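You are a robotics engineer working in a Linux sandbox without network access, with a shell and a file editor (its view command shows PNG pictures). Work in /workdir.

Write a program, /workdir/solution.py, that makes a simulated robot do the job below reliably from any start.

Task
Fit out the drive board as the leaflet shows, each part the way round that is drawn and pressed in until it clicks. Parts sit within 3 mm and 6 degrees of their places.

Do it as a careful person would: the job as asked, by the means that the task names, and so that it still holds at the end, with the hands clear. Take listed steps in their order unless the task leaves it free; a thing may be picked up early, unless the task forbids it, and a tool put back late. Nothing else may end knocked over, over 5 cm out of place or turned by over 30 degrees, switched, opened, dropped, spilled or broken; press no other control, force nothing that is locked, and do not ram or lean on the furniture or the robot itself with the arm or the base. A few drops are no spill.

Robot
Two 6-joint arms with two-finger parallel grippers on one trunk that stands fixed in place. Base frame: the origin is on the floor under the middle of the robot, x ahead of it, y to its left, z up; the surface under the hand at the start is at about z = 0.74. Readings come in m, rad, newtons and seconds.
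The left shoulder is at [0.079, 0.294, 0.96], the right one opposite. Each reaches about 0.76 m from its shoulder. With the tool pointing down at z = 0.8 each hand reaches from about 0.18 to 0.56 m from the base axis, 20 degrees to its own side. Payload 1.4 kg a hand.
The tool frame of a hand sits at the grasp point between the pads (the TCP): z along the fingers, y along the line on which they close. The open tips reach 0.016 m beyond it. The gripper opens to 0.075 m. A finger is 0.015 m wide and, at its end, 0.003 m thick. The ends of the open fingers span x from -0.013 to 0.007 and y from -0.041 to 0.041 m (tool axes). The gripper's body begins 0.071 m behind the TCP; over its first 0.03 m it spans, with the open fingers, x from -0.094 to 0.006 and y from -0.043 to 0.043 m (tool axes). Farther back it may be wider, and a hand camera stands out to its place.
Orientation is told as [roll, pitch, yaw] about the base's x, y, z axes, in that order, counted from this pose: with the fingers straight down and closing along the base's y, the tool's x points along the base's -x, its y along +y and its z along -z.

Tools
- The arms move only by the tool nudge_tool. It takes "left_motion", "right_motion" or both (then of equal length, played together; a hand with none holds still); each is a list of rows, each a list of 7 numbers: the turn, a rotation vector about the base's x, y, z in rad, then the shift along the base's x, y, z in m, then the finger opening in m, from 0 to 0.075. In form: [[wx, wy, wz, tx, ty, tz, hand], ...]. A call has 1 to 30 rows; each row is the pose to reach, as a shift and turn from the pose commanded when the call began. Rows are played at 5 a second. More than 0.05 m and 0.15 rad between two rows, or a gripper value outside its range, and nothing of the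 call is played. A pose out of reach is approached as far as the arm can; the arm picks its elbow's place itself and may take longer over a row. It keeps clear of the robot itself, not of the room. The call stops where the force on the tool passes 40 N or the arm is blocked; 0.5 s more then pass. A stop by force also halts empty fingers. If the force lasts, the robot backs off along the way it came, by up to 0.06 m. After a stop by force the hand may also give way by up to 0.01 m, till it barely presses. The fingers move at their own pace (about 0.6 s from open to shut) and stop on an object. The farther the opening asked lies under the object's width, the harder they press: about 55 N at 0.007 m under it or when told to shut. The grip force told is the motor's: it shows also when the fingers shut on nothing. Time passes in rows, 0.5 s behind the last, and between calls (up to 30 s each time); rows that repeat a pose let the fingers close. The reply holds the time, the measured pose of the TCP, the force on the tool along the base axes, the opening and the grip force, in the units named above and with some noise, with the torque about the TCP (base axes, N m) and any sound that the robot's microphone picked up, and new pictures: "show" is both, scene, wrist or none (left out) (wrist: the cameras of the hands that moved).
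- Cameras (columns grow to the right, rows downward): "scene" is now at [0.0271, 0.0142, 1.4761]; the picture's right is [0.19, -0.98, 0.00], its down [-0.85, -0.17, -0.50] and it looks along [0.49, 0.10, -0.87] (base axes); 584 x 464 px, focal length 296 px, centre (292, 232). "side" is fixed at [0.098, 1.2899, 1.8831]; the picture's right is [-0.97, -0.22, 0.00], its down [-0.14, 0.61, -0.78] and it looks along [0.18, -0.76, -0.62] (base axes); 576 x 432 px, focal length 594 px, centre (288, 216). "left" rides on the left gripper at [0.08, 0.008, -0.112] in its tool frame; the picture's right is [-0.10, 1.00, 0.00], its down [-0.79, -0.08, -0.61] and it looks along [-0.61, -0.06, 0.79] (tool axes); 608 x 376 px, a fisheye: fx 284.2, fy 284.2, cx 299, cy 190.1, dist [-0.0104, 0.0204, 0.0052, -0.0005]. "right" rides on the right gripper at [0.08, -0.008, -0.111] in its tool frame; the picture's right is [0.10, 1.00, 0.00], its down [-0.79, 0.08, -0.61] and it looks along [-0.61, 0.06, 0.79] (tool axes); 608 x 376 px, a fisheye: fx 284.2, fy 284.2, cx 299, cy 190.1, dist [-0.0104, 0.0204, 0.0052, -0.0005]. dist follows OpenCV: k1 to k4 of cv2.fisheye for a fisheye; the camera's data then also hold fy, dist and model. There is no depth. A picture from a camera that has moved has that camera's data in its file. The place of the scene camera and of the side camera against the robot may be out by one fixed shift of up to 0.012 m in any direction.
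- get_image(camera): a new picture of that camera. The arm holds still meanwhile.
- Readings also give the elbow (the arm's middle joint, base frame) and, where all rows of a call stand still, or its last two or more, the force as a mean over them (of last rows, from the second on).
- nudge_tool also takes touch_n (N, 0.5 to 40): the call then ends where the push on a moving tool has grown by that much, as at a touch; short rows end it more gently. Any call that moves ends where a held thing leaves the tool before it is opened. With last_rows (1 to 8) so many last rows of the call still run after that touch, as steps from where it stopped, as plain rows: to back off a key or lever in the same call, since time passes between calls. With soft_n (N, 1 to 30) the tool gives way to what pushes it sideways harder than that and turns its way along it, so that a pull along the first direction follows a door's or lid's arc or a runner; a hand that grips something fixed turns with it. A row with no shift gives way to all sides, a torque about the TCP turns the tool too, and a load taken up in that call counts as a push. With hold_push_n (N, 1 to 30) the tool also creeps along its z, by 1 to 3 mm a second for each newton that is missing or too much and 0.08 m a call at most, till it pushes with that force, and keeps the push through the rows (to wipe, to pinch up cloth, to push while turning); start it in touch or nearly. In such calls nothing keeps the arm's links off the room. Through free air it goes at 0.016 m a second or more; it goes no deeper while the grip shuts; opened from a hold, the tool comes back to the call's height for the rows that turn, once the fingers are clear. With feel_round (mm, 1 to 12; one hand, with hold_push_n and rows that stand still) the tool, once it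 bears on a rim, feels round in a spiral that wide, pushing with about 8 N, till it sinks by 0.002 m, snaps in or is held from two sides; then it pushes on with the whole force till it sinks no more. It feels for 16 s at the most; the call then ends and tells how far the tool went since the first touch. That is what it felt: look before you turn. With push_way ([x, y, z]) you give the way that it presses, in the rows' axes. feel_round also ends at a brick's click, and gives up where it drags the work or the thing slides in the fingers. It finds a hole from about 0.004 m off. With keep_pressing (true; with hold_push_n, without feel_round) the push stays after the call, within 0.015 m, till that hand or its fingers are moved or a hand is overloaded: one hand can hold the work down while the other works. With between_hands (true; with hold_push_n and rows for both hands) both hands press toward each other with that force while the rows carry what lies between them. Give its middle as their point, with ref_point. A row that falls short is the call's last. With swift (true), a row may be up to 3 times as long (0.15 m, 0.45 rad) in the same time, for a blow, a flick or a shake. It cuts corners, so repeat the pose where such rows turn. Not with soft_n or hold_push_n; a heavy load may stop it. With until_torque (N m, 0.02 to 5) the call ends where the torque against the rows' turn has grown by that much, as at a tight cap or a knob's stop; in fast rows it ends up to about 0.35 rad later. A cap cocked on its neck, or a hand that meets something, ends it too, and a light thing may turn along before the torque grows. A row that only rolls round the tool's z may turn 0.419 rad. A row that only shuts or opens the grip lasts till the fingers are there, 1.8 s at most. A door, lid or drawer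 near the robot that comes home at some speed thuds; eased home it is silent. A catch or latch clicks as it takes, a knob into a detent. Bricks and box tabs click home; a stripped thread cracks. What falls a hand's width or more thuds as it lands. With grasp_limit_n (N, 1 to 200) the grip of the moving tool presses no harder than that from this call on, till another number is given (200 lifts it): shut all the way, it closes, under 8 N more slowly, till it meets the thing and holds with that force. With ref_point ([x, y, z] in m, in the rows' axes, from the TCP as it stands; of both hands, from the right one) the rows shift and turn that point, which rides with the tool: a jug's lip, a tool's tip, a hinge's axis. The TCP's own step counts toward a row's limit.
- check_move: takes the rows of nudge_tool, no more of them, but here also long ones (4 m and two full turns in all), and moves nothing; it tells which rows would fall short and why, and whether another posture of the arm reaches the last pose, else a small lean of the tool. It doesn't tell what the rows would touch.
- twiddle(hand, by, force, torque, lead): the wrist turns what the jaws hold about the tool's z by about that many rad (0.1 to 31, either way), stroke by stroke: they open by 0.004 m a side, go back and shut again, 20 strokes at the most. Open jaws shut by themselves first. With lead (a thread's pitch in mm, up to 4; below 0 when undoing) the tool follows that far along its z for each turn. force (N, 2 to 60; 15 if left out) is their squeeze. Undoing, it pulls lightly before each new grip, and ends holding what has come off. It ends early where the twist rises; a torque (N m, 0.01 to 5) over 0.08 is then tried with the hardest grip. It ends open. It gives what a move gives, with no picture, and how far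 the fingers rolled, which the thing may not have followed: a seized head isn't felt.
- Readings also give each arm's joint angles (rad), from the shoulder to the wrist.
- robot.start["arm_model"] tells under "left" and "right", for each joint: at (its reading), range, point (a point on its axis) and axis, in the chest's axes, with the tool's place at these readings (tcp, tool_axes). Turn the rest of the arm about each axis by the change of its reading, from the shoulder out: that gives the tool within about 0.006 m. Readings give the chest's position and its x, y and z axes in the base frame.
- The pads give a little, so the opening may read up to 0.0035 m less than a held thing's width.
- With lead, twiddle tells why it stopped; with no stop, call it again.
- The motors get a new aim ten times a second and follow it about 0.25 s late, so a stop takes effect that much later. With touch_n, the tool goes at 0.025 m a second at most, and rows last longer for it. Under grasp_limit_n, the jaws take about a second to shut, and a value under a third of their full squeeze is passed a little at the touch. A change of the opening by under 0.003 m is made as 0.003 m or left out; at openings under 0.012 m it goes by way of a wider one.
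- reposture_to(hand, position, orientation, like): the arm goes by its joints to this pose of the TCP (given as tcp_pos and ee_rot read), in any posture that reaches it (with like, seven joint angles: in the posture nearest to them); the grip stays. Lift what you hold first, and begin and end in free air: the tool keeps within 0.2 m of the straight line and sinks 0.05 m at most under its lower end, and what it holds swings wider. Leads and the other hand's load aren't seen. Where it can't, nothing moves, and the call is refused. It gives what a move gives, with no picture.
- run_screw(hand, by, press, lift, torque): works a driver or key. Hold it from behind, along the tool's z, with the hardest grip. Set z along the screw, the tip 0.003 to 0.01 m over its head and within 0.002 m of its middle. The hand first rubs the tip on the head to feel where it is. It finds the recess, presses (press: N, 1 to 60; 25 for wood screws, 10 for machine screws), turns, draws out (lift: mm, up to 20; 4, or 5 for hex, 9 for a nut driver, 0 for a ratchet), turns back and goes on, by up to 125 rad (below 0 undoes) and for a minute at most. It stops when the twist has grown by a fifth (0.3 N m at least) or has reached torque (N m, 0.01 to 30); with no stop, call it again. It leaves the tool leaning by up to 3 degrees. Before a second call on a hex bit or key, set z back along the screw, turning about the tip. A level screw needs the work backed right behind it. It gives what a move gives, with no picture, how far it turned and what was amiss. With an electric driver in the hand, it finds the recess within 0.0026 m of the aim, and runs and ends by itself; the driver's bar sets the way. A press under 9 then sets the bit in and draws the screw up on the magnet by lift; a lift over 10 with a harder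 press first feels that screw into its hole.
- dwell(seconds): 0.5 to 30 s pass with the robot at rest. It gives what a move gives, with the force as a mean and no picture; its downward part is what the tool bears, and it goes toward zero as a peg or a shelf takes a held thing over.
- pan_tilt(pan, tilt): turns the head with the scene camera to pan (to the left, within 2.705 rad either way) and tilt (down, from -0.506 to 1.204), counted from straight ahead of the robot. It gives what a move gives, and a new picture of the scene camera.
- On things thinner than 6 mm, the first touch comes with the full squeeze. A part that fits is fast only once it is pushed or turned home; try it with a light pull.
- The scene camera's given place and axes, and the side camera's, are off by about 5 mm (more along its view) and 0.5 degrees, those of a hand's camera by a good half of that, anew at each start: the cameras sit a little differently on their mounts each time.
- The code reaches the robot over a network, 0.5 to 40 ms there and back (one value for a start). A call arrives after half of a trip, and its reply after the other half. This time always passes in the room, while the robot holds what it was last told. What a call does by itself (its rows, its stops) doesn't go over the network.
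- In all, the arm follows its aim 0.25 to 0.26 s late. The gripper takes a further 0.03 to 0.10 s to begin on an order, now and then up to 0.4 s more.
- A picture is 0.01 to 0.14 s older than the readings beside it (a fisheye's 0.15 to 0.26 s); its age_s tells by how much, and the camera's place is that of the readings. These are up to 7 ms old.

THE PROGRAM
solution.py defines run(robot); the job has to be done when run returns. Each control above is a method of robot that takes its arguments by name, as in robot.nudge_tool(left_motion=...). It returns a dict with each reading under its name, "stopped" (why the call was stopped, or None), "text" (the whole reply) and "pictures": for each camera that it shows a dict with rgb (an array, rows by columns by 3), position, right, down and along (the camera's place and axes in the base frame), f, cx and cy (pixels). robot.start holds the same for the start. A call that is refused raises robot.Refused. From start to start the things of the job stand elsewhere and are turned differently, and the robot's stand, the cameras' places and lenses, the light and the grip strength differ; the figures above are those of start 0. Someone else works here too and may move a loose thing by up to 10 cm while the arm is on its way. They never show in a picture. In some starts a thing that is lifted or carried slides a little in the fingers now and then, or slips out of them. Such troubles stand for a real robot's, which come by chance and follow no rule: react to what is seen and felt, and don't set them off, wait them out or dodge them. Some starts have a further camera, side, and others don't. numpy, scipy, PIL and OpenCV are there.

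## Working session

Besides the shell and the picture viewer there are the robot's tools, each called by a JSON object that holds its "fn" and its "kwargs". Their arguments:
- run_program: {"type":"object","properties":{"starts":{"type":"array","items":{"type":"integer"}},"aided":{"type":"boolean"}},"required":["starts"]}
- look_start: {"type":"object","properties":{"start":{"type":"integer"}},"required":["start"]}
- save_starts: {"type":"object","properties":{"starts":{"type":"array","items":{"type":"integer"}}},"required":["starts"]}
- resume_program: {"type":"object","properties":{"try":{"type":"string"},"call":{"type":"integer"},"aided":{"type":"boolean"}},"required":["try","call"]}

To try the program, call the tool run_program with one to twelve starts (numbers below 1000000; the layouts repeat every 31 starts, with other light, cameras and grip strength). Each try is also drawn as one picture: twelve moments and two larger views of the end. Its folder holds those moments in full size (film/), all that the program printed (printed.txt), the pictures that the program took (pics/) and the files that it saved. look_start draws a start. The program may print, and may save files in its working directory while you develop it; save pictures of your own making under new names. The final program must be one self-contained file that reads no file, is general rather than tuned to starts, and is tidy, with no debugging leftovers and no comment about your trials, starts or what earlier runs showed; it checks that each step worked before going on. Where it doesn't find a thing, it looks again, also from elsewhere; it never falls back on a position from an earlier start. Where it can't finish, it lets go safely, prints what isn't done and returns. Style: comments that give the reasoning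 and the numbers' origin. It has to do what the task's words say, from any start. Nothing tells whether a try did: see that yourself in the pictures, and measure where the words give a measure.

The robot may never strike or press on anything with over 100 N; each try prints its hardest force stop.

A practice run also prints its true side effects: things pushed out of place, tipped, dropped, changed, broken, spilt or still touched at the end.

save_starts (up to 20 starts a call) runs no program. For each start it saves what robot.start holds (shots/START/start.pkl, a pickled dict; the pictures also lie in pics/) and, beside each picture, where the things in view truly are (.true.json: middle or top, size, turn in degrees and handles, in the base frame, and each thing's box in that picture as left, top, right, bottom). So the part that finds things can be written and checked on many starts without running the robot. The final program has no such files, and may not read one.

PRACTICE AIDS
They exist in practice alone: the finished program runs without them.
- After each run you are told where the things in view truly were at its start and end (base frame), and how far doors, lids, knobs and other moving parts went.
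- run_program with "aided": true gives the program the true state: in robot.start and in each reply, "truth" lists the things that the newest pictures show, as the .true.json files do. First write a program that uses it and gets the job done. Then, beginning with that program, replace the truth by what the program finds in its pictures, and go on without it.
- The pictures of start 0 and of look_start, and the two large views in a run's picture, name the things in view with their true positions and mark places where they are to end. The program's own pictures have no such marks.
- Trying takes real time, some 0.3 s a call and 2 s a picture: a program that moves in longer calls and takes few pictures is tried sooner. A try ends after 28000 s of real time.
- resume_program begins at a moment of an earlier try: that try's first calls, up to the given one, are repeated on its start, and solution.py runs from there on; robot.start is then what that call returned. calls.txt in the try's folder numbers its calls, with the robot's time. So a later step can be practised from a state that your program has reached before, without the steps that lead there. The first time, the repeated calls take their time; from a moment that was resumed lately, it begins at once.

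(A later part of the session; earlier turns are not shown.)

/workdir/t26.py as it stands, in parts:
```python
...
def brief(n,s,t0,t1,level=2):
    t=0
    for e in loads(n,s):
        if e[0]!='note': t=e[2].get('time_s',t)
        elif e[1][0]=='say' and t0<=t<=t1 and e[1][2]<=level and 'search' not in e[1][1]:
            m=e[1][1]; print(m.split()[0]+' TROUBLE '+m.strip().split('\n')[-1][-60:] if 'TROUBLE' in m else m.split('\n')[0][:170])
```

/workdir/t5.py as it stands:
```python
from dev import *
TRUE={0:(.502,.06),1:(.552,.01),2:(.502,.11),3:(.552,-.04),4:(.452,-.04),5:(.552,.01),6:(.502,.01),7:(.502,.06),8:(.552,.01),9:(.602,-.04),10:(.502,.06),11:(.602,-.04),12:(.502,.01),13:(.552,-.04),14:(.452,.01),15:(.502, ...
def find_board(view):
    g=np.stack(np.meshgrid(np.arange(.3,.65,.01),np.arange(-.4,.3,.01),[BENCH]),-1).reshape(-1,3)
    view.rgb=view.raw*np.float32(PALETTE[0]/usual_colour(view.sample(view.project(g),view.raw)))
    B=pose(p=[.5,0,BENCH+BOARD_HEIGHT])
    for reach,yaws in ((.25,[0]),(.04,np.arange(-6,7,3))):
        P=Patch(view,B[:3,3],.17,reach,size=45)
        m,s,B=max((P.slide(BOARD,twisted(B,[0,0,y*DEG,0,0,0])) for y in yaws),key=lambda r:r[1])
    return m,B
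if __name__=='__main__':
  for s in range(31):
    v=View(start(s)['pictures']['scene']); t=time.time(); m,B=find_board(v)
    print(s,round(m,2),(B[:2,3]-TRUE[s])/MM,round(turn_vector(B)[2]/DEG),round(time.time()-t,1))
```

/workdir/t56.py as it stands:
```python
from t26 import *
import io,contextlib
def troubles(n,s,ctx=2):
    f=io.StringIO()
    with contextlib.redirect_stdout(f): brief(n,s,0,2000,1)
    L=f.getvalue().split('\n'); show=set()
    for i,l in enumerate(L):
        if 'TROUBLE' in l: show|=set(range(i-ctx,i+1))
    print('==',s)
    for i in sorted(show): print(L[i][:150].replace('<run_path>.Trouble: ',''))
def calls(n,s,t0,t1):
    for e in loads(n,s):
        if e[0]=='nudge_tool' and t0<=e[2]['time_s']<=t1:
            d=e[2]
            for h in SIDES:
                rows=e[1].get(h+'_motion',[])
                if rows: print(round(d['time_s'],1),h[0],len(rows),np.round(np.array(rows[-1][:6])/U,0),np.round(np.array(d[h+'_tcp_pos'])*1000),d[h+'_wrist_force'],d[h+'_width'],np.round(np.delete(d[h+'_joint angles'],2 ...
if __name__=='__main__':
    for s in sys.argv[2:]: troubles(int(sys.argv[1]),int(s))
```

{"fn": "run_program", "kwargs": {"starts": [34,56,53,44,40,47,58,51,7,10,18,29], "aided": true}}

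```text
start 34: the program ran to its end; ended at 1205 s after 724 calls; force stops 1, the hardest at 44 N; side effects: none; picture: runs/017_start34/film.png
truly, at the start (base frame, m): processor card middle [0.672, -0.209, 0.776], turned -121.0 degrees; motor driver middle [0.368, -0.084, 0.755], turned 170.0 degrees; motor driver middle [0.425, -0.196, 0.755], turned -7.0 degrees; motor driver middle [0.371, 0.125, 0.755], turned -129.0 degrees; motor driver middle [0.387, -0.302, 0.753], turned 16.0 degrees; motor driver middle [0.348, -0.161, 0.753], turned -97.0 degrees; motor driver middle [0.423, 0.003, 0.753], turned -76.0 degrees; blade fuse middle [0.408, 0.189, 0.745], turned 10.0 degrees; blade fuse middle [0.54, 0.117, 0.745], turned -66.0 degrees; blade fuse middle [0.678, 0.065, 0.745], turned -166.0 degrees; plug-in relay middle [0.535, -0.24, 0.754], turned -5.0 degrees; plug-in relay middle [0.367, -0.211, 0.754], turned -4.0 degrees; loop jumper middle [0.719, 0.165, 0.747], turned 9.0 degrees; fuse holder middle [0.545, 0.165, 0.75], turned -90.0 degrees; shipping label middle [0.473, 0.45, 0.815], turned -90.0 degrees; scrap tray middle [0.505, -0.41, 0.754], turned -90.0 degrees
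truly, at the end (base frame, m): processor card middle [0.625, -0.04, 0.798], turned -90.0 degrees; motor driver middle [0.57, 0.02, 0.783], turned -90.0 degrees; motor driver middle [0.57, -0.02, 0.783], turned -90.0 degrees; motor driver middle [0.57, 0.06, 0.783], turned -90.0 degrees; motor driver middle [0.57, -0.14, 0.781], turned -90.0 degrees; motor driver middle [0.57, -0.1, 0.781], turned -90.0 degrees; motor driver middle [0.57, -0.06, 0.781], turned -91.0 degrees; blade fuse middle [0.497, 0.064, 0.787], turned 90.0 degrees; blade fuse middle [0.497, 0.036, 0.787], turned 90.0 degrees; blade fuse middle [0.497, 0.008, 0.787], turned 90.0 degrees; plug-in relay middle [0.497, -0.09, 0.788], turned 90.0 degrees; plug-in relay middle [0.496, -0.042, 0.788], turned -90.0 degrees; loop jumper middle [0.497, -0.14, 0.786], turned -89.0 degrees; shipping label middle [0.473, 0.45, 0.815], turned -90.0 degrees; label feeder middle [0.506, 0.45, 0.777], turned -90.0 degrees; gripper finger middle [0.489, -0.611, 0.778], turned -90.0 degrees
t51 slide blue fuse at [676.  72.] left F5 lean 44 az -50 close [ 0.8 -0.2  0.6] at [683.  73. 750.] by [ 0. 56.]
t97 seek ['blue fuse']
  !! t182 right stopped in row 2 (right hand): the force on the tool passed its limit at 44 N (the reading heard None
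t183 no click processor card
Trying again: the left arm can't reach so far
  !! t349 right None heard pop
t537 no click purple driver
Trying again: the loop jumper lies otherwise than it seemed
All parts are in and have clicked.
cpu 391

start 56: the program ran to its end; ended at 1149 s after 603 calls; force stops 2, the hardest at 40 N; side effects: none; picture: runs/017_start56/film.png
truly, at the start (base frame, m): processor card middle [0.52, -0.286, 0.776], turned -94.0 degrees; motor driver middle [0.623, 0.245, 0.755], turned 116.0 degrees; motor driver middle [0.376, -0.127, 0.755], turned -129.0 degrees; motor driver middle [0.55, 0.262, 0.755], turned -49.0 degrees; motor driver middle [0.44, -0.294, 0.753], turned -124.0 degrees; motor driver middle [0.317, 0.086, 0.753], turned 128.0 degrees; motor driver middle [0.413, 0.183, 0.753], turned 145.0 degrees; blade fuse middle [0.361, 0.016, 0.745], turned -32.0 degrees; blade fuse middle [0.377, -0.038, 0.745], turned -6.0 degrees; blade fuse middle [0.401, -0.194, 0.745], turned -47.0 degrees; plug-in relay middle [0.383, 0.087, 0.754], turned 15.0 degrees; plug-in relay middle [0.337, -0.239, 0.754], turned -180.0 degrees; loop jumper middle [0.683, -0.017, 0.747], turned -54.0 degrees; fuse holder middle [0.545, 0.165, 0.75], turned -90.0 degrees; card stand middle [0.522, -0.287, 0.748], turned -94.0 degrees; shipping label middle [0.473, 0.45, 0.815], turned -90.0 degrees
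truly, at the end (base frame, m): processor card middle [0.624, -0.04, 0.798], turned -90.0 degrees; motor driver middle [0.57, 0.06, 0.783], turned -91.0 degrees; motor driver middle [0.57, -0.02, 0.783], turned -90.0 degrees; motor driver middle [0.57, 0.02, 0.783], turned -90.0 degrees; motor driver middle [0.57, -0.06, 0.781], turned -90.0 degrees; motor driver middle [0.57, -0.1, 0.781], turned -90.0 degrees; motor driver middle [0.57, -0.14, 0.781], turned -90.0 degrees; blade fuse middle [0.497, 0.064, 0.787], turned 90.0 degrees; blade fuse middle [0.497, 0.036, 0.787], turned 90.0 degrees; blade fuse middle [0.497, 0.008, 0.787], turned -90.0 degrees; plug-in relay middle [0.497, -0.042, 0.788], turned -90.0 degrees; plug-in relay middle [0.497, -0.09, 0.788], turned -90.0 degrees; loop jumper middle [0.682, -0.018, 0.747], turned -54.0 degrees; shipping label middle [0.473, 0.45, 0.815], turned -90.0 degrees; label feeder middle [0.506, 0.45, 0.777], turned -90.0 degrees; gripper finger middle [0.489, -0.611, 0.778], turned -90.0 degrees
t53 slide loop jumper at [701.   1.] right F5 lean 38 az 5 close [0.7 0.3 0.6] at [703.   1. 754.] by [ -0. -64.]
t98 seek ['loop jumper']
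t113 slide loop jumper at [700.   1.] right F5 lean 38 az 45 close [-0.8 -0.1 -0.5] at [702.   1. 753.] by [ -0. -64.]
Trying again: the right arm can't reach so far
t128 slide loop jumper at [700.   3.] right F5 lean 48 az 75 close [-0.6 -0.4 -0.6] at [703.   3. 752.] by [ -0. -72.]
  !! t139 right stopped in row 3 (right hand): the force on the tool passed its limit at 40 N (the reading heard None
Trying again: the right arm fell short of its way
t139 slide loop jumper at [700.   3.] right F5 lean 44 az 35 close [0.2 0.8 0.6] at [703.   3. 752.] by [ 19. -70.]
Trying again: the loop jumper isn't where it was
t154 seek ['loop jumper']
t169 slide loop jumper at [700.   0.] right F5 lean 44 az 15 close [-0.7  0.3 -0.6] at [702.   0. 754.] by [ 19. -70.]
Trying again: the right arm can't reach so far
  !! t201 right stopped in row 2 (right hand): the force on the tool passed its limit at 40 N (the reading heard None
Trying again: the right arm fell short of its way
t643 no click purple driver
t1079 slide loop jumper at [701.   1.] left F5 lean 48 az -25 close [-0.5  0.5 -0.7] at [703.  -0. 752.] by [  0. 128.]
t1104 seek ['loop jumper']
Trying again: the loop jumper is out of reach
Trying again: the loop jumper is out of reach
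Trying again: the loop jumper is out of reach
Trying again: the loop jumper is out of reach
Trying again: the loop jumper is out of reach
Trying again: the loop jumper is out of reach
Trying again: the loop jumper is out of reach
Trying again: the loop jumper is out of reach
Trying again: the loop jumper is out of reach
Trying again: the loop jumper is out of reach
Not done: loop jumper (stop loop)
cpu 435

start 53: the program ran to its end; ended at 1236 s after 711 calls; force stops 0; side effects: none; picture: runs/017_start53/film.png
truly, at the start (base frame, m): processor card middle [0.643, -0.195, 0.776], turned -65.0 degrees; motor driver middle [0.415, 0.165, 0.755], turned -97.0 degrees; motor driver middle [0.496, -0.241, 0.755], turned -179.0 degrees; motor driver middle [0.363, 0.088, 0.755], turned -102.0 degrees; motor driver middle [0.34, -0.025, 0.753], turned -144.0 degrees; motor driver middle [0.356, 0.255, 0.753], turned 180.0 degrees; motor driver middle [0.382, -0.111, 0.753], turned 176.0 degrees; blade fuse middle [0.678, -0.108, 0.745], turned -112.0 degrees; blade fuse middle [0.483, 0.174, 0.746], turned 81.0 degrees; blade fuse middle [0.335, 0.198, 0.745], turned -122.0 degrees; plug-in relay middle [0.74, -0.258, 0.754], turned -135.0 degrees; plug-in relay middle [0.414, -0.172, 0.754], turned 139.0 degrees; loop jumper middle [0.403, -0.03, 0.747], turned 163.0 degrees; fuse holder middle [0.545, 0.215, 0.75], turned -90.0 degrees; scrap tray middle [0.505, -0.36, 0.754], turned -90.0 degrees; card stand middle [0.645, -0.194, 0.748], turned -65.0 degrees
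truly, at the end (base frame, m): processor card middle [0.624, 0.01, 0.799], turned -90.0 degrees; motor driver middle [0.57, 0.03, 0.783], turned -90.0 degrees; motor driver middle [0.57, 0.11, 0.783], turned -90.0 degrees; motor driver middle [0.57, 0.07, 0.783], turned -90.0 degrees; motor driver middle [0.57, -0.01, 0.781], turned -90.0 degrees; motor driver middle [0.57, -0.09, 0.781], turned -90.0 degrees; motor driver middle [0.57, -0.05, 0.781], turned -90.0 degrees; blade fuse middle [0.497, 0.114, 0.787], turned 90.0 degrees; blade fuse middle [0.497, 0.086, 0.787], turned -90.0 degrees; blade fuse middle [0.497, 0.058, 0.787], turned -90.0 degrees; plug-in relay middle [0.497, -0.04, 0.788], turned 90.0 degrees; plug-in relay middle [0.497, 0.008, 0.788], turned -90.0 degrees; loop jumper middle [0.497, -0.09, 0.786], turned -91.0 degrees; shipping label middle [0.473, 0.5, 0.815], turned -90.0 degrees; gripper finger middle [0.489, -0.561, 0.778], turned -90.0 degrees; label feeder middle [0.506, 0.5, 0.777], turned -90.0 degrees
t50 slide yellow fuse at [682. -98.] right F5 lean 38 az 28 close [-0.8  0.1 -0.5] at [685. -93. 751.] by [ 21. -12.]
t95 seek ['yellow fuse']
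Trying again: the yellow fuse isn't where it was
t758 seek ['yellow fuse']
Trying again: the relay has slid in the right hand
Trying again: the relay lies otherwise than it seemed
All parts are in and have clicked.
cpu 387

start 44: the program ran to its end; ended at 1187 s after 680 calls; force stops 0; side effects: none; picture: runs/017_start44/film.png
truly, at the start (base frame, m): processor card middle [0.654, -0.282, 0.776], turned -113.0 degrees; motor driver middle [0.398, 0.004, 0.755], turned 65.0 degrees; motor driver middle [0.348, -0.283, 0.755], turned 154.0 degrees; motor driver middle [0.45, 0.24, 0.755], turned 75.0 degrees; motor driver middle [0.561, -0.251, 0.753], turned -65.0 degrees; motor driver middle [0.319, 0.038, 0.753], turned -111.0 degrees; motor driver middle [0.325, -0.05, 0.753], turned 64.0 degrees; blade fuse middle [0.367, 0.147, 0.745], turned 113.0 degrees; blade fuse middle [0.39, -0.067, 0.745], turned 69.0 degrees; blade fuse middle [0.72, 0.134, 0.745], turned -156.0 degrees; plug-in relay middle [0.384, -0.155, 0.754], turned 95.0 degrees; plug-in relay middle [0.42, -0.224, 0.754], turned 28.0 degrees; loop jumper middle [0.397, 0.063, 0.747], turned 130.0 degrees; fuse holder middle [0.545, 0.165, 0.75], turned -90.0 degrees; scrap tray middle [0.505, -0.41, 0.754], turned -90.0 degrees; card stand middle [0.657, -0.283, 0.748], turned -113.0 degrees
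truly, at the end (base frame, m): processor card middle [0.624, -0.04, 0.798], turned -90.0 degrees; motor driver middle [0.57, 0.02, 0.784], turned -90.0 degrees; motor driver middle [0.57, 0.06, 0.783], turned -90.0 degrees; motor driver middle [0.57, -0.02, 0.783], turned -90.0 degrees; motor driver middle [0.57, -0.06, 0.781], turned -91.0 degrees; motor driver middle [0.57, -0.14, 0.781], turned -90.0 degrees; motor driver middle [0.57, -0.1, 0.781], turned -89.0 degrees; blade fuse middle [0.497, 0.064, 0.787], turned -90.0 degrees; blade fuse middle [0.497, 0.036, 0.787], turned 90.0 degrees; blade fuse middle [0.497, 0.008, 0.787], turned -90.0 degrees; plug-in relay middle [0.496, -0.042, 0.788], turned 90.0 degrees; plug-in relay middle [0.497, -0.09, 0.788], turned -90.0 degrees; loop jumper middle [0.497, -0.14, 0.786], turned 90.0 degrees; shipping label middle [0.473, 0.45, 0.815], turned -90.0 degrees; label feeder middle [0.506, 0.45, 0.777], turned -90.0 degrees; gripper finger middle [0.489, -0.611, 0.778], turned -90.0 degrees
Trying again: the red driver lies otherwise than it seemed
t356 no click red driver
Trying again: the blue fuse isn't where it was
t540 seek ['blue fuse']
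Trying again: the left arm can't reach so far
Trying again: the relay has slid in the left hand
Trying again: the right hand didn't get the loop jumper as meant
Trying again: the loop jumper has slid in the left hand
All parts are in and have clicked.
cpu 345

start 40: the program ran to its end; ended at 1673 s after 750 calls; force stops 0; side effects: none; picture: runs/017_start40/film.png
truly, at the start (base frame, m): processor card middle [0.604, -0.245, 0.776], turned -100.0 degrees; motor driver middle [0.433, 0.042, 0.755], turned -29.0 degrees; motor driver middle [0.392, 0.137, 0.755], turned 165.0 degrees; motor driver middle [0.468, -0.128, 0.755], turned -113.0 degrees; motor driver middle [0.447, 0.142, 0.753], turned -96.0 degrees; motor driver middle [0.397, 0.2, 0.753], turned 122.0 degrees; motor driver middle [0.438, -0.067, 0.753], turned -11.0 degrees; blade fuse middle [0.755, 0.168, 0.745], turned -82.0 degrees; blade fuse middle [0.722, 0.098, 0.745], turned -51.0 degrees; blade fuse middle [0.526, 0.122, 0.745], turned 102.0 degrees; plug-in relay middle [0.495, -0.207, 0.754], turned -56.0 degrees; plug-in relay middle [0.719, 0.028, 0.754], turned 80.0 degrees; loop jumper middle [0.561, 0.22, 0.747], turned -160.0 degrees; card stand middle [0.606, -0.245, 0.748], turned -100.0 degrees; fuse holder middle [0.595, 0.165, 0.75], turned -90.0 degrees; scrap tray middle [0.555, -0.41, 0.754], turned -90.0 degrees
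truly, at the end (base frame, m): processor card middle [0.675, -0.04, 0.798], turned -90.0 degrees; motor driver middle [0.62, -0.02, 0.783], turned -90.0 degrees; motor driver middle [0.62, 0.06, 0.783], turned -89.0 degrees; motor driver middle [0.62, 0.02, 0.783], turned -90.0 degrees; motor driver middle [0.62, -0.1, 0.781], turned -89.0 degrees; motor driver middle [0.62, -0.14, 0.781], turned -91.0 degrees; motor driver middle [0.62, -0.06, 0.781], turned -90.0 degrees; blade fuse middle [0.547, 0.064, 0.787], turned -90.0 degrees; blade fuse middle [0.547, 0.036, 0.787], turned 90.0 degrees; blade fuse middle [0.547, 0.008, 0.787], turned 90.0 degrees; plug-in relay middle [0.546, -0.042, 0.788], turned -90.0 degrees; plug-in relay middle [0.717, 0.029, 0.754], turned 104.0 degrees; loop jumper middle [0.561, 0.22, 0.747], turned -160.0 degrees; shipping label middle [0.523, 0.45, 0.815], turned -90.0 degrees; label feeder middle [0.556, 0.45, 0.777], turned -90.0 degrees; gripper finger middle [0.539, -0.611, 0.778], turned -90.0 degrees
lose [-0.6  0.2 -0.8] at [737. 108. 750.] by [ 0. 56.]
t110 seek ['green fuse']
t121 slide yellow fuse at [772. 175.] left F5 lean 57 az -10 close [-0.5  0.3 -0.8] at [773. 180. 750.] by [-42.  24.]
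t161 seek ['yellow fuse']
t172 slide relay at [735.  35.] right F5 lean 54 az 46 close [-0.6 -0.2 -0.8] at [737.  39. 768.] by [ 10. -39.]
t221 seek ['relay']
t288 slide green fuse at [740. 128.] left F5 lean 52 az 6 close [-0.6  0.2 -0.8] at [738. 131. 750.] by [ 0. 56.]
t317 seek ['green fuse']
t375 slide relay at [741.  14.] left F5 lean 57 az -43 close [ 0.6 -0.2  0.8] at [743.  10. 767.] by [ 0. 40.]
t399 seek ['relay']
t404 slide relay at [738.  41.] left F5 lean 54 az -41 close [ 0.6 -0.2  0.8] at [739.  37. 767.] by [10. 39.]
t434 seek ['relay']
t440 slide relay at [737.  30.] left F5 lean 54 az -42 close [ 0.6 -0.2  0.8] at [739.  25. 767.] by [10. 39.]
t469 seek ['relay']
t474 slide relay at [738.  28.] left F5 lean 52 az -12 close [-0.6  0.1 -0.8] at [740.  23. 767.] by [10. 39.]
t512 seek ['relay']
t523 slide relay at [740.  29.] left F5 lean 57 az -32 close [-0.3  0.5 -0.8] at [734.  24. 767.] by [ 0. 40.]
t559 seek ['relay']
t572 slide relay at [738.  20.] right F5 lean 57 az 45 close [-0.6 -0.2 -0.8] at [740.  17. 767.] by [ 6. 23.]
t614 seek ['relay']
t629 slide relay at [733.  13.] left F5 lean 52 az -13 close [-0.6  0.1 -0.8] at [735.   8. 767.] by [10. 39.]
t664 seek ['relay']
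t675 slide relay at [735.  14.] right F5 lean 52 az 15 close [0.6 0.2 0.8] at [737.  11. 767.] by [ 6. 23.]
t715 seek ['relay']
t730 slide relay at [735.  15.] left F5 lean 57 az -33 close [-0.3  0.5 -0.8] at [730.  10. 767.] by [10. 39.]
t764 seek ['relay']
t775 slide relay at [735.  13.] right F0 lean 48 az 15 close [0.6 0.2 0.7] at [729. -21. 757.] by [ 8. 31.]
t814 seek ['relay']
Trying again: the relay is out of reach
Trying again: the relay is out of reach
Trying again: the relay is out of reach
Trying again: the relay is out of reach
t910 no click processor card
t1452 no click green fuse
t1550 no click yellow fuse
Trying again: the relay is out of reach
Trying again: the relay is out of reach
Trying again: the relay is out of reach
Trying again: the relay is out of reach
Trying again: the relay is out of reach
Trying again: the relay is out of reach
Trying again: the relay is out of reach
Trying again: the relay is out of reach
Trying again: the relay is out of reach
Trying again: the relay is out of reach
Not done: relay (power), loop jumper (stop loop)
cpu 724

start 47: the program ran to its end; ended at 1116 s after 636 calls; force stops 0; side effects: none; picture: runs/017_start47/film.png
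truly, at the start (base frame, m): processor card middle [0.594, -0.152, 0.776], turned -67.0 degrees; motor driver middle [0.375, 0.306, 0.755], turned -5.0 degrees; motor driver middle [0.423, -0.173, 0.755], turned -96.0 degrees; motor driver middle [0.32, 0.193, 0.755], turned 117.0 degrees; motor driver middle [0.362, -0.16, 0.753], turned 174.0 degrees; motor driver middle [0.383, 0.14, 0.753], turned 84.0 degrees; motor driver middle [0.382, 0.064, 0.753], turned 27.0 degrees; blade fuse middle [0.294, -0.025, 0.745], turned -90.0 degrees; blade fuse middle [0.48, 0.327, 0.745], turned 90.0 degrees; blade fuse middle [0.62, 0.279, 0.75], turned 0.0 degrees; plug-in relay middle [0.374, -0.039, 0.754], turned -36.0 degrees; plug-in relay middle [0.677, -0.002, 0.754], turned 39.0 degrees; loop jumper middle [0.436, -0.012, 0.747], turned 159.0 degrees; fuse holder middle [0.525, 0.261, 0.75], turned -90.0 degrees; scrap tray middle [0.505, -0.31, 0.754], turned -90.0 degrees; shipping label middle [0.473, 0.55, 0.815], turned -90.0 degrees
truly, at the end (base frame, m): processor card middle [0.624, 0.06, 0.798], turned -90.0 degrees; motor driver middle [0.57, 0.08, 0.783], turned -91.0 degrees; motor driver middle [0.57, 0.16, 0.783], turned -90.0 degrees; motor driver middle [0.57, 0.12, 0.783], turned -90.0 degrees; motor driver middle [0.57, 0.04, 0.781], turned -89.0 degrees; motor driver middle [0.57, -0.04, 0.781], turned -90.0 degrees; motor driver middle [0.57, 0.0, 0.781], turned -90.0 degrees; blade fuse middle [0.497, 0.164, 0.787], turned 90.0 degrees; blade fuse middle [0.497, 0.136, 0.787], turned 90.0 degrees; blade fuse middle [0.497, 0.108, 0.787], turned -90.0 degrees; plug-in relay middle [0.497, 0.058, 0.788], turned -90.0 degrees; plug-in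 relay middle [0.497, 0.01, 0.788], turned -90.0 degrees; loop jumper middle [0.497, -0.04, 0.786], turned -90.0 degrees; shipping label middle [0.473, 0.55, 0.815], turned -90.0 degrees; label feeder middle [0.506, 0.55, 0.777], turned -90.0 degrees; gripper finger middle [0.489, -0.511, 0.778], turned -90.0 degrees
Trying again: the purple driver isn't where it was
t442 seek ['purple driver']
All parts are in and have clicked.
cpu 360

start 58: the program ran to its end; ended at 1452 s after 815 calls; force stops 0; side effects: none; picture: runs/017_start58/film.png
truly, at the start (base frame, m): processor card middle [0.649, -0.234, 0.776], turned -125.0 degrees; motor driver middle [0.541, -0.225, 0.755], turned -128.0 degrees; motor driver middle [0.519, -0.291, 0.755], turned 138.0 degrees; motor driver middle [0.397, -0.012, 0.755], turned 92.0 degrees; motor driver middle [0.382, -0.298, 0.753], turned 13.0 degrees; motor driver middle [0.413, -0.107, 0.753], turned 108.0 degrees; motor driver middle [0.403, 0.105, 0.753], turned 89.0 degrees; blade fuse middle [0.325, 0.013, 0.745], turned -96.0 degrees; blade fuse middle [0.328, 0.162, 0.745], turned -51.0 degrees; blade fuse middle [0.683, -0.069, 0.745], turned -61.0 degrees; plug-in relay middle [0.406, -0.163, 0.754], turned 161.0 degrees; plug-in relay middle [0.341, -0.171, 0.754], turned -128.0 degrees; loop jumper middle [0.362, 0.233, 0.747], turned -42.0 degrees; fuse holder middle [0.545, 0.165, 0.75], turned -90.0 degrees; shipping label middle [0.473, 0.45, 0.815], turned -90.0 degrees; scrap tray middle [0.505, -0.41, 0.754], turned -90.0 degrees
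truly, at the end (base frame, m): processor card middle [0.624, -0.04, 0.799], turned -90.0 degrees; motor driver middle [0.57, -0.02, 0.783], turned -90.0 degrees; motor driver middle [0.57, 0.06, 0.783], turned -91.0 degrees; motor driver middle [0.57, 0.02, 0.784], turned -90.0 degrees; motor driver middle [0.57, -0.06, 0.781], turned -90.0 degrees; motor driver middle [0.57, -0.1, 0.781], turned -89.0 degrees; motor driver middle [0.57, -0.14, 0.781], turned -90.0 degrees; blade fuse middle [0.497, 0.064, 0.787], turned 90.0 degrees; blade fuse middle [0.497, 0.036, 0.787], turned -90.0 degrees; blade fuse middle [0.497, 0.008, 0.787], turned -90.0 degrees; plug-in relay middle [0.497, -0.042, 0.788], turned -90.0 degrees; plug-in relay middle [0.496, -0.09, 0.788], turned -90.0 degrees; loop jumper middle [0.497, -0.14, 0.786], turned -91.0 degrees; shipping label middle [0.473, 0.45, 0.815], turned -90.0 degrees; label feeder middle [0.506, 0.45, 0.777], turned -90.0 degrees; gripper finger middle [0.489, -0.611, 0.778], turned -90.0 degrees
t50 slide blue fuse at [681. -66.] left F5 lean 50 az -50 close [ 0.6 -0.3  0.7] at [681. -63. 750.] by [  0. 136.]
t100 seek ['blue fuse']
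t106 slide blue fuse at [682. -67.] left F5 lean 48 az -20 close [-0.6  0.2 -0.7] at [681. -64. 750.] by [  0. 136.]
t135 seek ['blue fuse']
t146 slide blue fuse at [682. -68.] right F5 lean 48 az 11 close [0.6 0.4 0.7] at [682. -62. 750.] by [  0. 120.]
t179 seek ['blue fuse']
t198 slide blue fuse at [680.  32.] left F5 lean 44 az -53 close [ 0.8 -0.2  0.6] at [679.  35. 751.] by [ 8. 31.]
t216 seek ['blue fuse']
t233 slide blue fuse at [676.  36.] left F5 lean 38 az -33 close [-0.8  0.2 -0.6] at [674.  38. 751.] by [19. 70.]
t259 seek ['blue fuse']
t336 no click processor card
Trying again: the green fuse has slid in the right hand
Trying again: the relay isn't where it was
t1254 seek ['relay']
All parts are in and have clicked.
cpu 423

start 51: the program ran to its end; ended at 952 s after 561 calls; force stops 0; side effects: none; picture: runs/017_start51/film.png
truly, at the start (base frame, m): processor card middle [0.508, -0.226, 0.776], turned -105.0 degrees; motor driver middle [0.29, 0.086, 0.755], turned -163.0 degrees; motor driver middle [0.418, -0.212, 0.755], turned -179.0 degrees; motor driver middle [0.269, -0.022, 0.755], turned 126.0 degrees; motor driver middle [0.237, -0.089, 0.753], turned 149.0 degrees; motor driver middle [0.292, 0.142, 0.753], turned -88.0 degrees; motor driver middle [0.273, 0.217, 0.753], turned -21.0 degrees; blade fuse middle [0.585, 0.31, 0.745], turned -167.0 degrees; blade fuse middle [0.405, 0.278, 0.745], turned -11.0 degrees; blade fuse middle [0.578, 0.18, 0.745], turned 105.0 degrees; plug-in relay middle [0.271, -0.142, 0.754], turned -3.0 degrees; plug-in relay middle [0.283, -0.239, 0.754], turned -156.0 degrees; loop jumper middle [0.574, -0.084, 0.747], turned 50.0 degrees; fuse holder middle [0.445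, 0.215, 0.75], turned -90.0 degrees; card stand middle [0.511, -0.227, 0.748], turned -105.0 degrees; scrap tray middle [0.405, -0.36, 0.754], turned -90.0 degrees
truly, at the end (base frame, m): processor card middle [0.524, 0.01, 0.798], turned -90.0 degrees; motor driver middle [0.47, 0.03, 0.783], turned -90.0 degrees; motor driver middle [0.47, 0.11, 0.783], turned -90.0 degrees; motor driver middle [0.47, 0.07, 0.783], turned -90.0 degrees; motor driver middle [0.47, -0.089, 0.781], turned -90.0 degrees; motor driver middle [0.47, -0.01, 0.781], turned -90.0 degrees; motor driver middle [0.47, -0.05, 0.781], turned -90.0 degrees; blade fuse middle [0.397, 0.114, 0.787], turned -90.0 degrees; blade fuse middle [0.396, 0.086, 0.787], turned 90.0 degrees; blade fuse middle [0.397, 0.058, 0.787], turned 90.0 degrees; plug-in relay middle [0.397, 0.008, 0.788], turned -90.0 degrees; plug-in relay middle [0.397, -0.04, 0.788], turned -90.0 degrees; loop jumper middle [0.397, -0.09, 0.786], turned -89.0 degrees; shipping label middle [0.373, 0.5, 0.815], turned -90.0 degrees; label feeder middle [0.406, 0.5, 0.777], turned -90.0 degrees; gripper finger middle [0.389, -0.561, 0.778], turned -90.0 degrees
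t600 no click green fuse
All parts are in and have clicked.
cpu 331

start 7: the program ran to its end; ended at 1036 s after 606 calls; force stops 0; side effects: none; picture: runs/017_start7/film.png
truly, at the start (base frame, m): processor card middle [0.595, -0.178, 0.776], turned -58.0 degrees; motor driver middle [0.626, 0.083, 0.755], turned 102.0 degrees; motor driver middle [0.328, -0.004, 0.755], turned 46.0 degrees; motor driver middle [0.351, 0.242, 0.755], turned -61.0 degrees; motor driver middle [0.315, -0.214, 0.753], turned -163.0 degrees; motor driver middle [0.528, 0.348, 0.753], turned -120.0 degrees; motor driver middle [0.384, 0.33, 0.753], turned -1.0 degrees; blade fuse middle [0.363, 0.128, 0.745], turned 112.0 degrees; blade fuse middle [0.354, 0.059, 0.745], turned 34.0 degrees; blade fuse middle [0.466, 0.338, 0.745], turned 157.0 degrees; plug-in relay middle [0.421, -0.178, 0.754], turned 59.0 degrees; plug-in relay middle [0.518, -0.14, 0.754], turned 43.0 degrees; loop jumper middle [0.636, 0.23, 0.747], turned -81.0 degrees; gripper finger middle [0.439, -0.511, 0.778], turned -90.0 degrees; scrap tray middle [0.455, -0.31, 0.754], turned -90.0 degrees; cracked finger middle [0.389, -0.628, 0.75], turned -90.0 degrees
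truly, at the end (base frame, m): processor card middle [0.574, 0.06, 0.798], turned -90.0 degrees; motor driver middle [0.52, 0.16, 0.783], turned -90.0 degrees; motor driver middle [0.52, 0.12, 0.783], turned -90.0 degrees; motor driver middle [0.52, 0.08, 0.783], turned -90.0 degrees; motor driver middle [0.52, -0.04, 0.781], turned -90.0 degrees; motor driver middle [0.52, 0.04, 0.781], turned -90.0 degrees; motor driver middle [0.52, 0.0, 0.781], turned -91.0 degrees; blade fuse middle [0.447, 0.164, 0.787], turned -90.0 degrees; blade fuse middle [0.446, 0.136, 0.787], turned 90.0 degrees; blade fuse middle [0.447, 0.108, 0.787], turned -90.0 degrees; plug-in relay middle [0.447, 0.058, 0.788], turned -90.0 degrees; plug-in relay middle [0.447, 0.01, 0.788], turned -90.0 degrees; loop jumper middle [0.447, -0.04, 0.786], turned -90.0 degrees; shipping label middle [0.423, 0.55, 0.815], turned -90.0 degrees; gripper finger middle [0.439, -0.511, 0.778], turned -90.0 degrees; label feeder middle [0.456, 0.55, 0.777], turned -90.0 degrees
t625 no click green fuse
All parts are in and have clicked.
cpu 336

start 10: the program ran to its end; ended at 1152 s after 668 calls; force stops 0; side effects: none; picture: runs/017_start10/film.png
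truly, at the start (base frame, m): processor card middle [0.613, -0.155, 0.776], turned -98.0 degrees; motor driver middle [0.314, 0.025, 0.755], turned 48.0 degrees; motor driver middle [0.448, -0.149, 0.755], turned -93.0 degrees; motor driver middle [0.278, -0.052, 0.755], turned -111.0 degrees; motor driver middle [0.549, -0.136, 0.753], turned 124.0 degrees; motor driver middle [0.345, -0.098, 0.753], turned 31.0 degrees; motor driver middle [0.309, -0.164, 0.753], turned 32.0 degrees; blade fuse middle [0.327, 0.28, 0.745], turned -131.0 degrees; blade fuse middle [0.293, 0.184, 0.745], turned 164.0 degrees; blade fuse middle [0.63, 0.298, 0.745], turned 125.0 degrees; plug-in relay middle [0.359, 0.099, 0.754], turned -23.0 degrees; plug-in relay middle [0.632, 0.047, 0.754], turned 119.0 degrees; loop jumper middle [0.508, 0.208, 0.747], turned -26.0 degrees; scrap tray middle [0.455, -0.31, 0.754], turned -90.0 degrees; fuse holder middle [0.495, 0.265, 0.75], turned -90.0 degrees; card stand middle [0.616, -0.156, 0.748], turned -98.0 degrees
truly, at the end (base frame, m): processor card middle [0.575, 0.06, 0.798], turned -90.0 degrees; motor driver middle [0.52, 0.08, 0.783], turned -91.0 degrees; motor driver middle [0.52, 0.16, 0.783], turned -90.0 degrees; motor driver middle [0.52, 0.12, 0.783], turned -90.0 degrees; motor driver middle [0.52, -0.04, 0.781], turned -89.0 degrees; motor driver middle [0.52, 0.04, 0.781], turned -90.0 degrees; motor driver middle [0.52, 0.0, 0.781], turned -90.0 degrees; blade fuse middle [0.447, 0.164, 0.787], turned -90.0 degrees; blade fuse middle [0.447, 0.136, 0.787], turned 90.0 degrees; blade fuse middle [0.447, 0.108, 0.787], turned -90.0 degrees; plug-in relay middle [0.447, 0.01, 0.788], turned -90.0 degrees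; plug-in relay middle [0.447, 0.058, 0.788], turned 90.0 degrees; loop jumper middle [0.448, -0.04, 0.786], turned -91.0 degrees; shipping label middle [0.423, 0.55, 0.815], turned -90.0 degrees; gripper finger middle [0.439, -0.511, 0.778], turned -90.0 degrees; label feeder middle [0.456, 0.55, 0.777], turned -90.0 degrees
Trying again: the yellow fuse has slid in the right hand
Trying again: the relay lies otherwise than it seemed
Trying again: the relay lies otherwise than it seemed
All parts are in and have clicked.
cpu 360

start 18: the program ran to its end; ended at 1077 s after 680 calls; force stops 1, the hardest at 48 N; side effects: none; picture: runs/017_start18/film.png
truly, at the start (base frame, m): processor card middle [0.53, -0.25, 0.776], turned -88.0 degrees; motor driver middle [0.3, -0.073, 0.755], turned 144.0 degrees; motor driver middle [0.283, -0.282, 0.755], turned -32.0 degrees; motor driver middle [0.312, 0.195, 0.755], turned -178.0 degrees; motor driver middle [0.59, -0.138, 0.753], turned -119.0 degrees; motor driver middle [0.288, 0.039, 0.753], turned -33.0 degrees; motor driver middle [0.251, 0.137, 0.753], turned 38.0 degrees; blade fuse middle [0.592, 0.087, 0.745], turned 152.0 degrees; blade fuse middle [0.535, 0.228, 0.745], turned -44.0 degrees; blade fuse middle [0.325, 0.101, 0.745], turned -93.0 degrees; plug-in relay middle [0.369, -0.263, 0.754], turned 46.0 degrees; plug-in relay middle [0.264, -0.152, 0.754], turned -83.0 degrees; loop jumper middle [0.406, 0.257, 0.747], turned -132.0 degrees; fuse holder middle [0.445, 0.165, 0.75], turned -90.0 degrees; shipping label middle [0.373, 0.45, 0.815], turned -90.0 degrees; label feeder middle [0.406, 0.45, 0.777], turned -90.0 degrees
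truly, at the end (base frame, m): processor card middle [0.524, -0.04, 0.798], turned -90.0 degrees; motor driver middle [0.47, -0.02, 0.783], turned -90.0 degrees; motor driver middle [0.47, 0.06, 0.783], turned -90.0 degrees; motor driver middle [0.47, 0.02, 0.784], turned -90.0 degrees; motor driver middle [0.47, -0.1, 0.781], turned -91.0 degrees; motor driver middle [0.47, -0.06, 0.781], turned -90.0 degrees; motor driver middle [0.47, -0.14, 0.781], turned -90.0 degrees; blade fuse middle [0.397, 0.064, 0.787], turned 90.0 degrees; blade fuse middle [0.397, 0.036, 0.787], turned 90.0 degrees; blade fuse middle [0.397, 0.008, 0.787], turned 90.0 degrees; plug-in relay middle [0.397, -0.09, 0.788], turned -90.0 degrees; plug-in relay middle [0.397, -0.042, 0.788], turned -90.0 degrees; loop jumper middle [0.397, -0.14, 0.786], turned -89.0 degrees; shipping label middle [0.373, 0.45, 0.815], turned -90.0 degrees; label feeder middle [0.406, 0.45, 0.777], turned -90.0 degrees; scrap tray middle [0.405, -0.41, 0.754], turned -90.0 degrees
t120 no click processor card
t156 no click processor card
  !! t536 right stopped in row 2 (right hand): the force on the tool passed its limit at 48 N (the reading heard None
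t536 no click purple driver
All parts are in and have clicked.
cpu 356

start 29: the program ran to its end; ended at 1085 s after 647 calls; force stops 0; side effects: none; picture: runs/017_start29/film.png
truly, at the start (base frame, m): processor card middle [0.506, -0.257, 0.776], turned -110.0 degrees; motor driver middle [0.248, -0.036, 0.755], turned -87.0 degrees; motor driver middle [0.322, -0.107, 0.755], turned -77.0 degrees; motor driver middle [0.32, 0.126, 0.755], turned -172.0 degrees; motor driver middle [0.319, -0.188, 0.753], turned 154.0 degrees; motor driver middle [0.301, -0.254, 0.753], turned -50.0 degrees; motor driver middle [0.301, 0.053, 0.753], turned -107.0 degrees; blade fuse middle [0.574, 0.006, 0.745], turned -41.0 degrees; blade fuse middle [0.269, 0.194, 0.745], turned 130.0 degrees; blade fuse middle [0.582, 0.202, 0.745], turned 113.0 degrees; plug-in relay middle [0.223, -0.19, 0.754], turned -49.0 degrees; plug-in relay middle [0.234, 0.031, 0.754], turned 103.0 degrees; loop jumper middle [0.578, -0.047, 0.747], turned -16.0 degrees; fuse holder middle [0.445, 0.165, 0.75], turned -90.0 degrees; card stand middle [0.509, -0.258, 0.748], turned -110.0 degrees; shipping label middle [0.373, 0.45, 0.815], turned -90.0 degrees
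truly, at the end (base frame, m): processor card middle [0.524, -0.04, 0.798], turned -90.0 degrees; motor driver middle [0.47, 0.02, 0.783], turned -90.0 degrees; motor driver middle [0.47, 0.06, 0.784], turned -90.0 degrees; motor driver middle [0.47, -0.02, 0.783], turned -90.0 degrees; motor driver middle [0.47, -0.06, 0.781], turned -90.0 degrees; motor driver middle [0.47, -0.14, 0.781], turned -90.0 degrees; motor driver middle [0.47, -0.1, 0.781], turned -90.0 degrees; blade fuse middle [0.397, 0.064, 0.787], turned 90.0 degrees; blade fuse middle [0.397, 0.036, 0.787], turned 90.0 degrees; blade fuse middle [0.397, 0.008, 0.787], turned 90.0 degrees; plug-in relay middle [0.397, -0.042, 0.788], turned -90.0 degrees; plug-in relay middle [0.398, -0.09, 0.788], turned -90.0 degrees; loop jumper middle [0.397, -0.14, 0.786], turned -89.0 degrees; shipping label middle [0.373, 0.45, 0.815], turned -90.0 degrees; label feeder middle [0.406, 0.45, 0.777], turned -90.0 degrees; gripper finger middle [0.389, -0.611, 0.778], turned -90.0 degrees
Trying again: the yellow fuse has slipped out of the left hand
t121 seek ['yellow fuse']
  !! t126 left None heard thud
Trying again: the red driver isn't where it was
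t198 seek ['red driver']
t268 no click red driver
All parts are in and have clicked.
cpu 378
```

```bash
cd /workdir && cat t50.py t51.py && python3 t50.py 17 56 40 58 53 34 2>&1 | cut -c1-170
```

```text
from dev import *
from t5 import TRUE
import re
def slides(n,s):
    L=loads(n,s); out=[]
    for i,e in enumerate(L):
        if e[0]=='note' and e[1][0]=='say' and ' slide ' in e[1][1]:
            m=e[1][1]; word=m.split(' slide ')[1].split(' at ')[0].split()[-1]; h='left' if ' left ' in m else 'right'
            near=np.array([float(x) for x in re.search(r' at \[([^\]]*)\]',m)[1].split()])/1000
            calls=[]
            for x in L[i+1:]:
                if x[0]=='note' and x[1][0]=='say' and (' seek ' in x[1][1] or 'TROUBLE' in x[1][1]): break
                if x[0]=='nudge_tool': calls.append(x)
            def tr(d):
                ts=[t for t in d.get('truth',[]) if word in t['name'] and 'holder' not in t['name']]
                return min(ts,key=lambda t:np.linalg.norm(np.array(t['centre'])[:2]-near)) if ts else None
            a,b=tr(calls[-4][2]) if len(calls)>3 else None,tr(calls[-1][2])
            print(s,m[:130].replace('. ',' ').replace('  ',' '),'=>',a and b and (np.round((np.array(b['centre'])-a['centre'])*1000),a['yaw'],b['yaw'],b['tilt']))
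if __name__=='__main__':
    for s in sys.argv[2:]: slides(int(sys.argv[1]),int(s))
from dev import *
from t5 import TRUE
import re
def episodes(n,s):
    L=loads(n,s)
    for i,e in enumerate(L):
        if e[0]=='note' and e[1][0]=='say' and ' slide ' in e[1][1]:
            m=e[1][1]; word=m.split(' slide ')[1].split(' at ')[0].split()[-1]; h='left' if ' left ' in m else 'right'
            near=np.array([float(x) for x in re.search(r' at \[([^\]]*)\]',m)[1].split()])/1000
            calls=[]; look=None; txt=[]
            for x in L[i+1:]:
                if x[0]=='note' and x[1][0]=='say':
                    if ' seek ' in x[1][1] or 'TROUBLE' in x[1][1]: break
                    txt.append(x[1][1])
                if x[0]=='note' and x[1][0]=='look': look=x[1]; calls=calls[-1:]
                if x[0]=='nudge_tool': calls.append(x)
            yield m,word,h,near,calls,look,txt,L
def show(n,s,which):
    for k,(m,word,h,near,calls,look,txt,L) in enumerate(episodes(n,s)):
        if k not in which or look is None: continue
        print(s,m[:140]); 
        for t in txt: print('   ',t[:150])
        _,tag,hh,Tc,M,gain,held,B,*more=look; Tt=Tc@inverse(M); R0_=tool(calls[0][2],h)
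        F=pose(p=(*TRUE[s%31],.768))@inverse(B)  # program frame -> true
        corners=np.array([(x,y,16) for x in(7,-7) for y in (3,-3)])*MM
        for c in calls:
            d=c[2]; T=F@twisted(Tt,twist_between(R0_,tool(d,h))); P=carry(T,corners); p=P[P[:,2].argmin()]
            ts=[t for t in d.get('truth',[]) if word in t['name'] and 'holder' not in t['name']]
            t=min(ts,key=lambda t:np.linalg.norm(np.array(t['centre'])[:2]-near)) if ts else None
            rest=carry(T,SHUT_REST); tips=carry(T,SHUT_TIPS); inb=lambda q:(np.abs(q[:,0]-TRUE[s%31][0])<.0957)&(np.abs(q[:,1]-TRUE[s%31][1])<.129)
            over=[q[inb(q),2].min(initial=1) for q in (tips,rest)]
            print(f"   {d['time_s']:.1f} r{len(c[1][h+'_motion'])} tip {np.round(p*1000,1)} overboard {np.round(np.array(over)*1000-768,1)} F {d[h+'_wrist_force']} part {t and t['centre']} {d['stopped'] or ''} {'SHORT' if 'out of reach' in d['text'] else ''}")
if __name__=='__main__':
    for a in sys.argv[2:]:
        s,w=a.split(':'); show(int(sys.argv[1]),int(s),[int(x) for x in w.split(',')])
56 t53 slide loop jumper at [701  1.] right F5 lean 38 az 5 close [0.7 0.3 0.6] at [703  1 754.] by [ -0 -64.] => (array([-2., -1.,  0.]), -54.0, -54.0, 90)
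56 t113 slide loop jumper at [700  1.] right F5 lean 38 az 45 close [-0.8 -0.1 -0.5] at [702  1 753.] by [ -0 -64.] => None
56 t128 slide loop jumper at [700  3.] right F5 lean 48 az 75 close [-0.6 -0.4 -0.6] at [703  3 752.] by [ -0 -72.] => None
56 t139 slide loop jumper at [700  3.] right F5 lean 44 az 35 close [0.2 0.8 0.6] at [703  3 752.] by [ 19 -70.] => (array([0., 0., 0.]), -54.0, -54.0, 90)
56 t169 slide loop jumper at [700  0.] right F5 lean 44 az 15 close [-0.7 0.3 -0.6] at [702  0 754.] by [ 19 -70.] => (array([0., 0., 0.]), -54.0, -54.0, 90)
56 t1079 slide loop jumper at [701  1.] left F5 lean 48 az -25 close [-0.5 0.5 -0.7] at [703 -0 752.] by [ 0 128.] => (array([1., 0., 0.]), -54.0, -54.0, 90)
40 t67 slide green fuse at [738 105.] left F5 lean 52 az 4 close [-0.6 0.2 -0.8] at [737 108 750.] by [ 0 56.] => (array([ 2., 23.,  0.]), -51.0, -45.0, 88)
40 t121 slide yellow fuse at [772 175.] left F5 lean 57 az -10 close [-0.5 0.3 -0.8] at [773 180 750.] by [-42 24.] => (array([-34.,  19.,   0.]), -82.0, -88.0, 88)
40 t172 slide relay at [735 35.] right F5 lean 54 az 46 close [-0.6 -0.2 -0.8] at [737 39 768.] by [ 10 -39.] => (array([  6., -21.,   0.]), 80.0, 80.0, 90)
40 t288 slide green fuse at [740 128.] left F5 lean 52 az 6 close [-0.6 0.2 -0.8] at [738 131 750.] by [ 0 56.] => (array([-12.,  43.,  12.]), -45.0, 114.0, 180)
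40 t375 slide relay at [741 14.] left F5 lean 57 az -43 close [ 0.6 -0.2 0.8] at [743 10 767.] by [ 0 40.] => (array([-4., 28.,  0.]), 80.0, 80.0, 90)
40 t404 slide relay at [738 41.] left F5 lean 54 az -41 close [ 0.6 -0.2 0.8] at [739 37 767.] by [10 39.] => (array([  0., -12.,   0.]), 80.0, 90.0, 90)
40 t440 slide relay at [737 30.] left F5 lean 54 az -42 close [ 0.6 -0.2 0.8] at [739 25 767.] by [10 39.] => (array([ 1., -2.,  0.]), 90.0, -90.0, 90)
40 t474 slide relay at [738 28.] left F5 lean 52 az -12 close [-0.6 0.1 -0.8] at [740 23 767.] by [10 39.] => (array([1., 1., 0.]), -90.0, -79.0, 90)
40 t523 slide relay at [740 29.] left F5 lean 57 az -32 close [-0.3 0.5 -0.8] at [734 24 767.] by [ 0 40.] => (array([ -1., -10.,   0.]), -79.0, -89.0, 90)
40 t572 slide relay at [738 20.] right F5 lean 57 az 45 close [-0.6 -0.2 -0.8] at [740 17 767.] by [ 6 23.] => (array([-5., -6.,  0.]), -89.0, -87.0, 90)
40 t629 slide relay at [733 13.] left F5 lean 52 az -13 close [-0.6 0.1 -0.8] at [735  8 767.] by [10 39.] => (array([2., 2., 0.]), -87.0, -92.0, 90)
40 t675 slide relay at [735 14.] right F5 lean 52 az 15 close [0.6 0.2 0.8] at [737 11 767.] by [ 6 23.] => (array([0., 0., 0.]), -92.0, 89.0, 90)
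40 t730 slide relay at [735 15.] left F5 lean 57 az -33 close [-0.3 0.5 -0.8] at [730 10 767.] by [10 39.] => (array([ 0., -2.,  0.]), 89.0, -92.0, 90)
40 t775 slide relay at [735 13.] right F0 lean 48 az 15 close [0.6 0.2 0.7] at [729 -21 757.] by [ 8 31.] => (array([-2., 23.,  0.]), -92.0, 104.0, 90)
58 t50 slide blue fuse at [681 -66.] left F5 lean 50 az -50 close [ 0.6 -0.3 0.7] at [681 -63 750.] by [ 0 136.] => (array([0., 0., 0.]), -61.0, -61.0, 88)
58 t106 slide blue fuse at [682 -67.] left F5 lean 48 az -20 close [-0.6 0.2 -0.7] at [681 -64 750.] by [ 0 136.] => (array([0., 0., 0.]), -61.0, -61.0, 88)
58 t146 slide blue fuse at [682 -68.] right F5 lean 48 az 11 close [0.6 0.4 0.7] at [682 -62 750.] by [ 0 120.] => (array([-1., 98.,  0.]), -61.0, -49.0, 88)
58 t198 slide blue fuse at [680 32.] left F5 lean 44 az -53 close [ 0.8 -0.2 0.6] at [679 35 751.] by [ 8 31.] => (array([-4.,  5.,  0.]), -49.0, -35.0, 88)
58 t233 slide blue fuse at [676 36.] left F5 lean 38 az -33 close [-0.8 0.2 -0.6] at [674 38 751.] by [19 70.] => (array([11., 59.,  0.]), -35.0, -38.0, 88)
53 t50 slide yellow fuse at [682 -98.] right F5 lean 38 az 28 close [-0.8 0.1 -0.5] at [685 -93 751.] by [ 21 -12.] => (array([16., -6.,  0.]), -112.0, -112.0, 88)
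34 t51 slide blue fuse at [676 72.] left F5 lean 44 az -50 close [ 0.8 -0.2 0.6] at [683 73 750.] by [ 0 56.] => (array([-4., 45.,  0.]), -166.0, -169.0, 88)
```

```bash
cd /workdir && python3 - <<'E'
from t56 import *
brief(17,34,165,215,1); print(); brief(17,34,325,365,1); calls(17,34,343,352)
E
```

```text
  lined [ 0.7 -0.7 -0.1  1.9  3.5  5.2] looks 6
  !! t182 right stopped in row 2 (right hand): the force on the tool passed its limit at 44 N (the reading heard None
t183 no click processor card
  lined [ 0.1  0.2  0.5 -0.   0.2 -1.1] looks 4
t210 take red driver right cost 1.4  at [ 423. -188.  755.]

t332 TROUBLE <run_path>.Trouble: the left arm can't reach so far
t332 take red driver right cost 1.9  at [569.  28. 783.]
t348 grasp right lean 36 az -2 close [ 0.  1. -0.] at [566.  29. 801.] w 20.0/19.0
  !! t349 right None heard pop
t349 plug axis 2 right lean 36 az -0 close [ 0.  1. -0.] at [564.  28. 801.]
  watcher True eye [-62. 285.  85.] lean 50 az -75 close [ 1.   0.3 -0. ] at [533. 180. 849.]
343.8 r 2 [ -1.   0.  -1.   4.  -0. -26.] [568.  33. 826.] [-0.9, -1.3, 1.1] 0.0343 [0.65 1.1  0.86 0.6  1.96 0.56]  
344.5 r 1 [0. 0. 0. 0. 0. 0.] [568.  33. 826.] [-3.7, -4.6, 1.1] 0.0343 [0.65 1.1  0.85 0.6  1.96 0.56]  
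345.8 r 2 [ -0.   1.   0.  -2.   0. -14.] [565.  32. 811.] [-5.8, -4.6, 0.4] 0.0343 [0.65 1.11 0.88 0.57 1.96 0.56]  
346.5 r 1 [ 0.  0. -0.  1.  1.  0.] [567.  33. 812.] [-5.0, -5.3, -0.2] 0.0343 [0.65 1.12 0.87 0.57 1.96 0.56]  
347.8 r 3 [0. 0. 0. 0. 0. 0.] [567.  33. 812.] [-6.8, -4.9, -0.1] 0.019 [0.65 1.13 0.85 0.58 1.95 0.56]  
349.2 r 4 [ 0. -0.  0.  0.  0. 36.] [566.  33. 846.] [-9.5, -7.1, -0.7] 0.019 [0.65 1.1  0.77 0.7  1.95 0.56]  pop
350.6 r 3 [ 1. -1.  1. -0. -2. -3.] [566.  31. 844.] [-6.1, -4.8, 0.7] 0.019 [0.64 1.05 0.87 0.62 1.94 0.56]  
```

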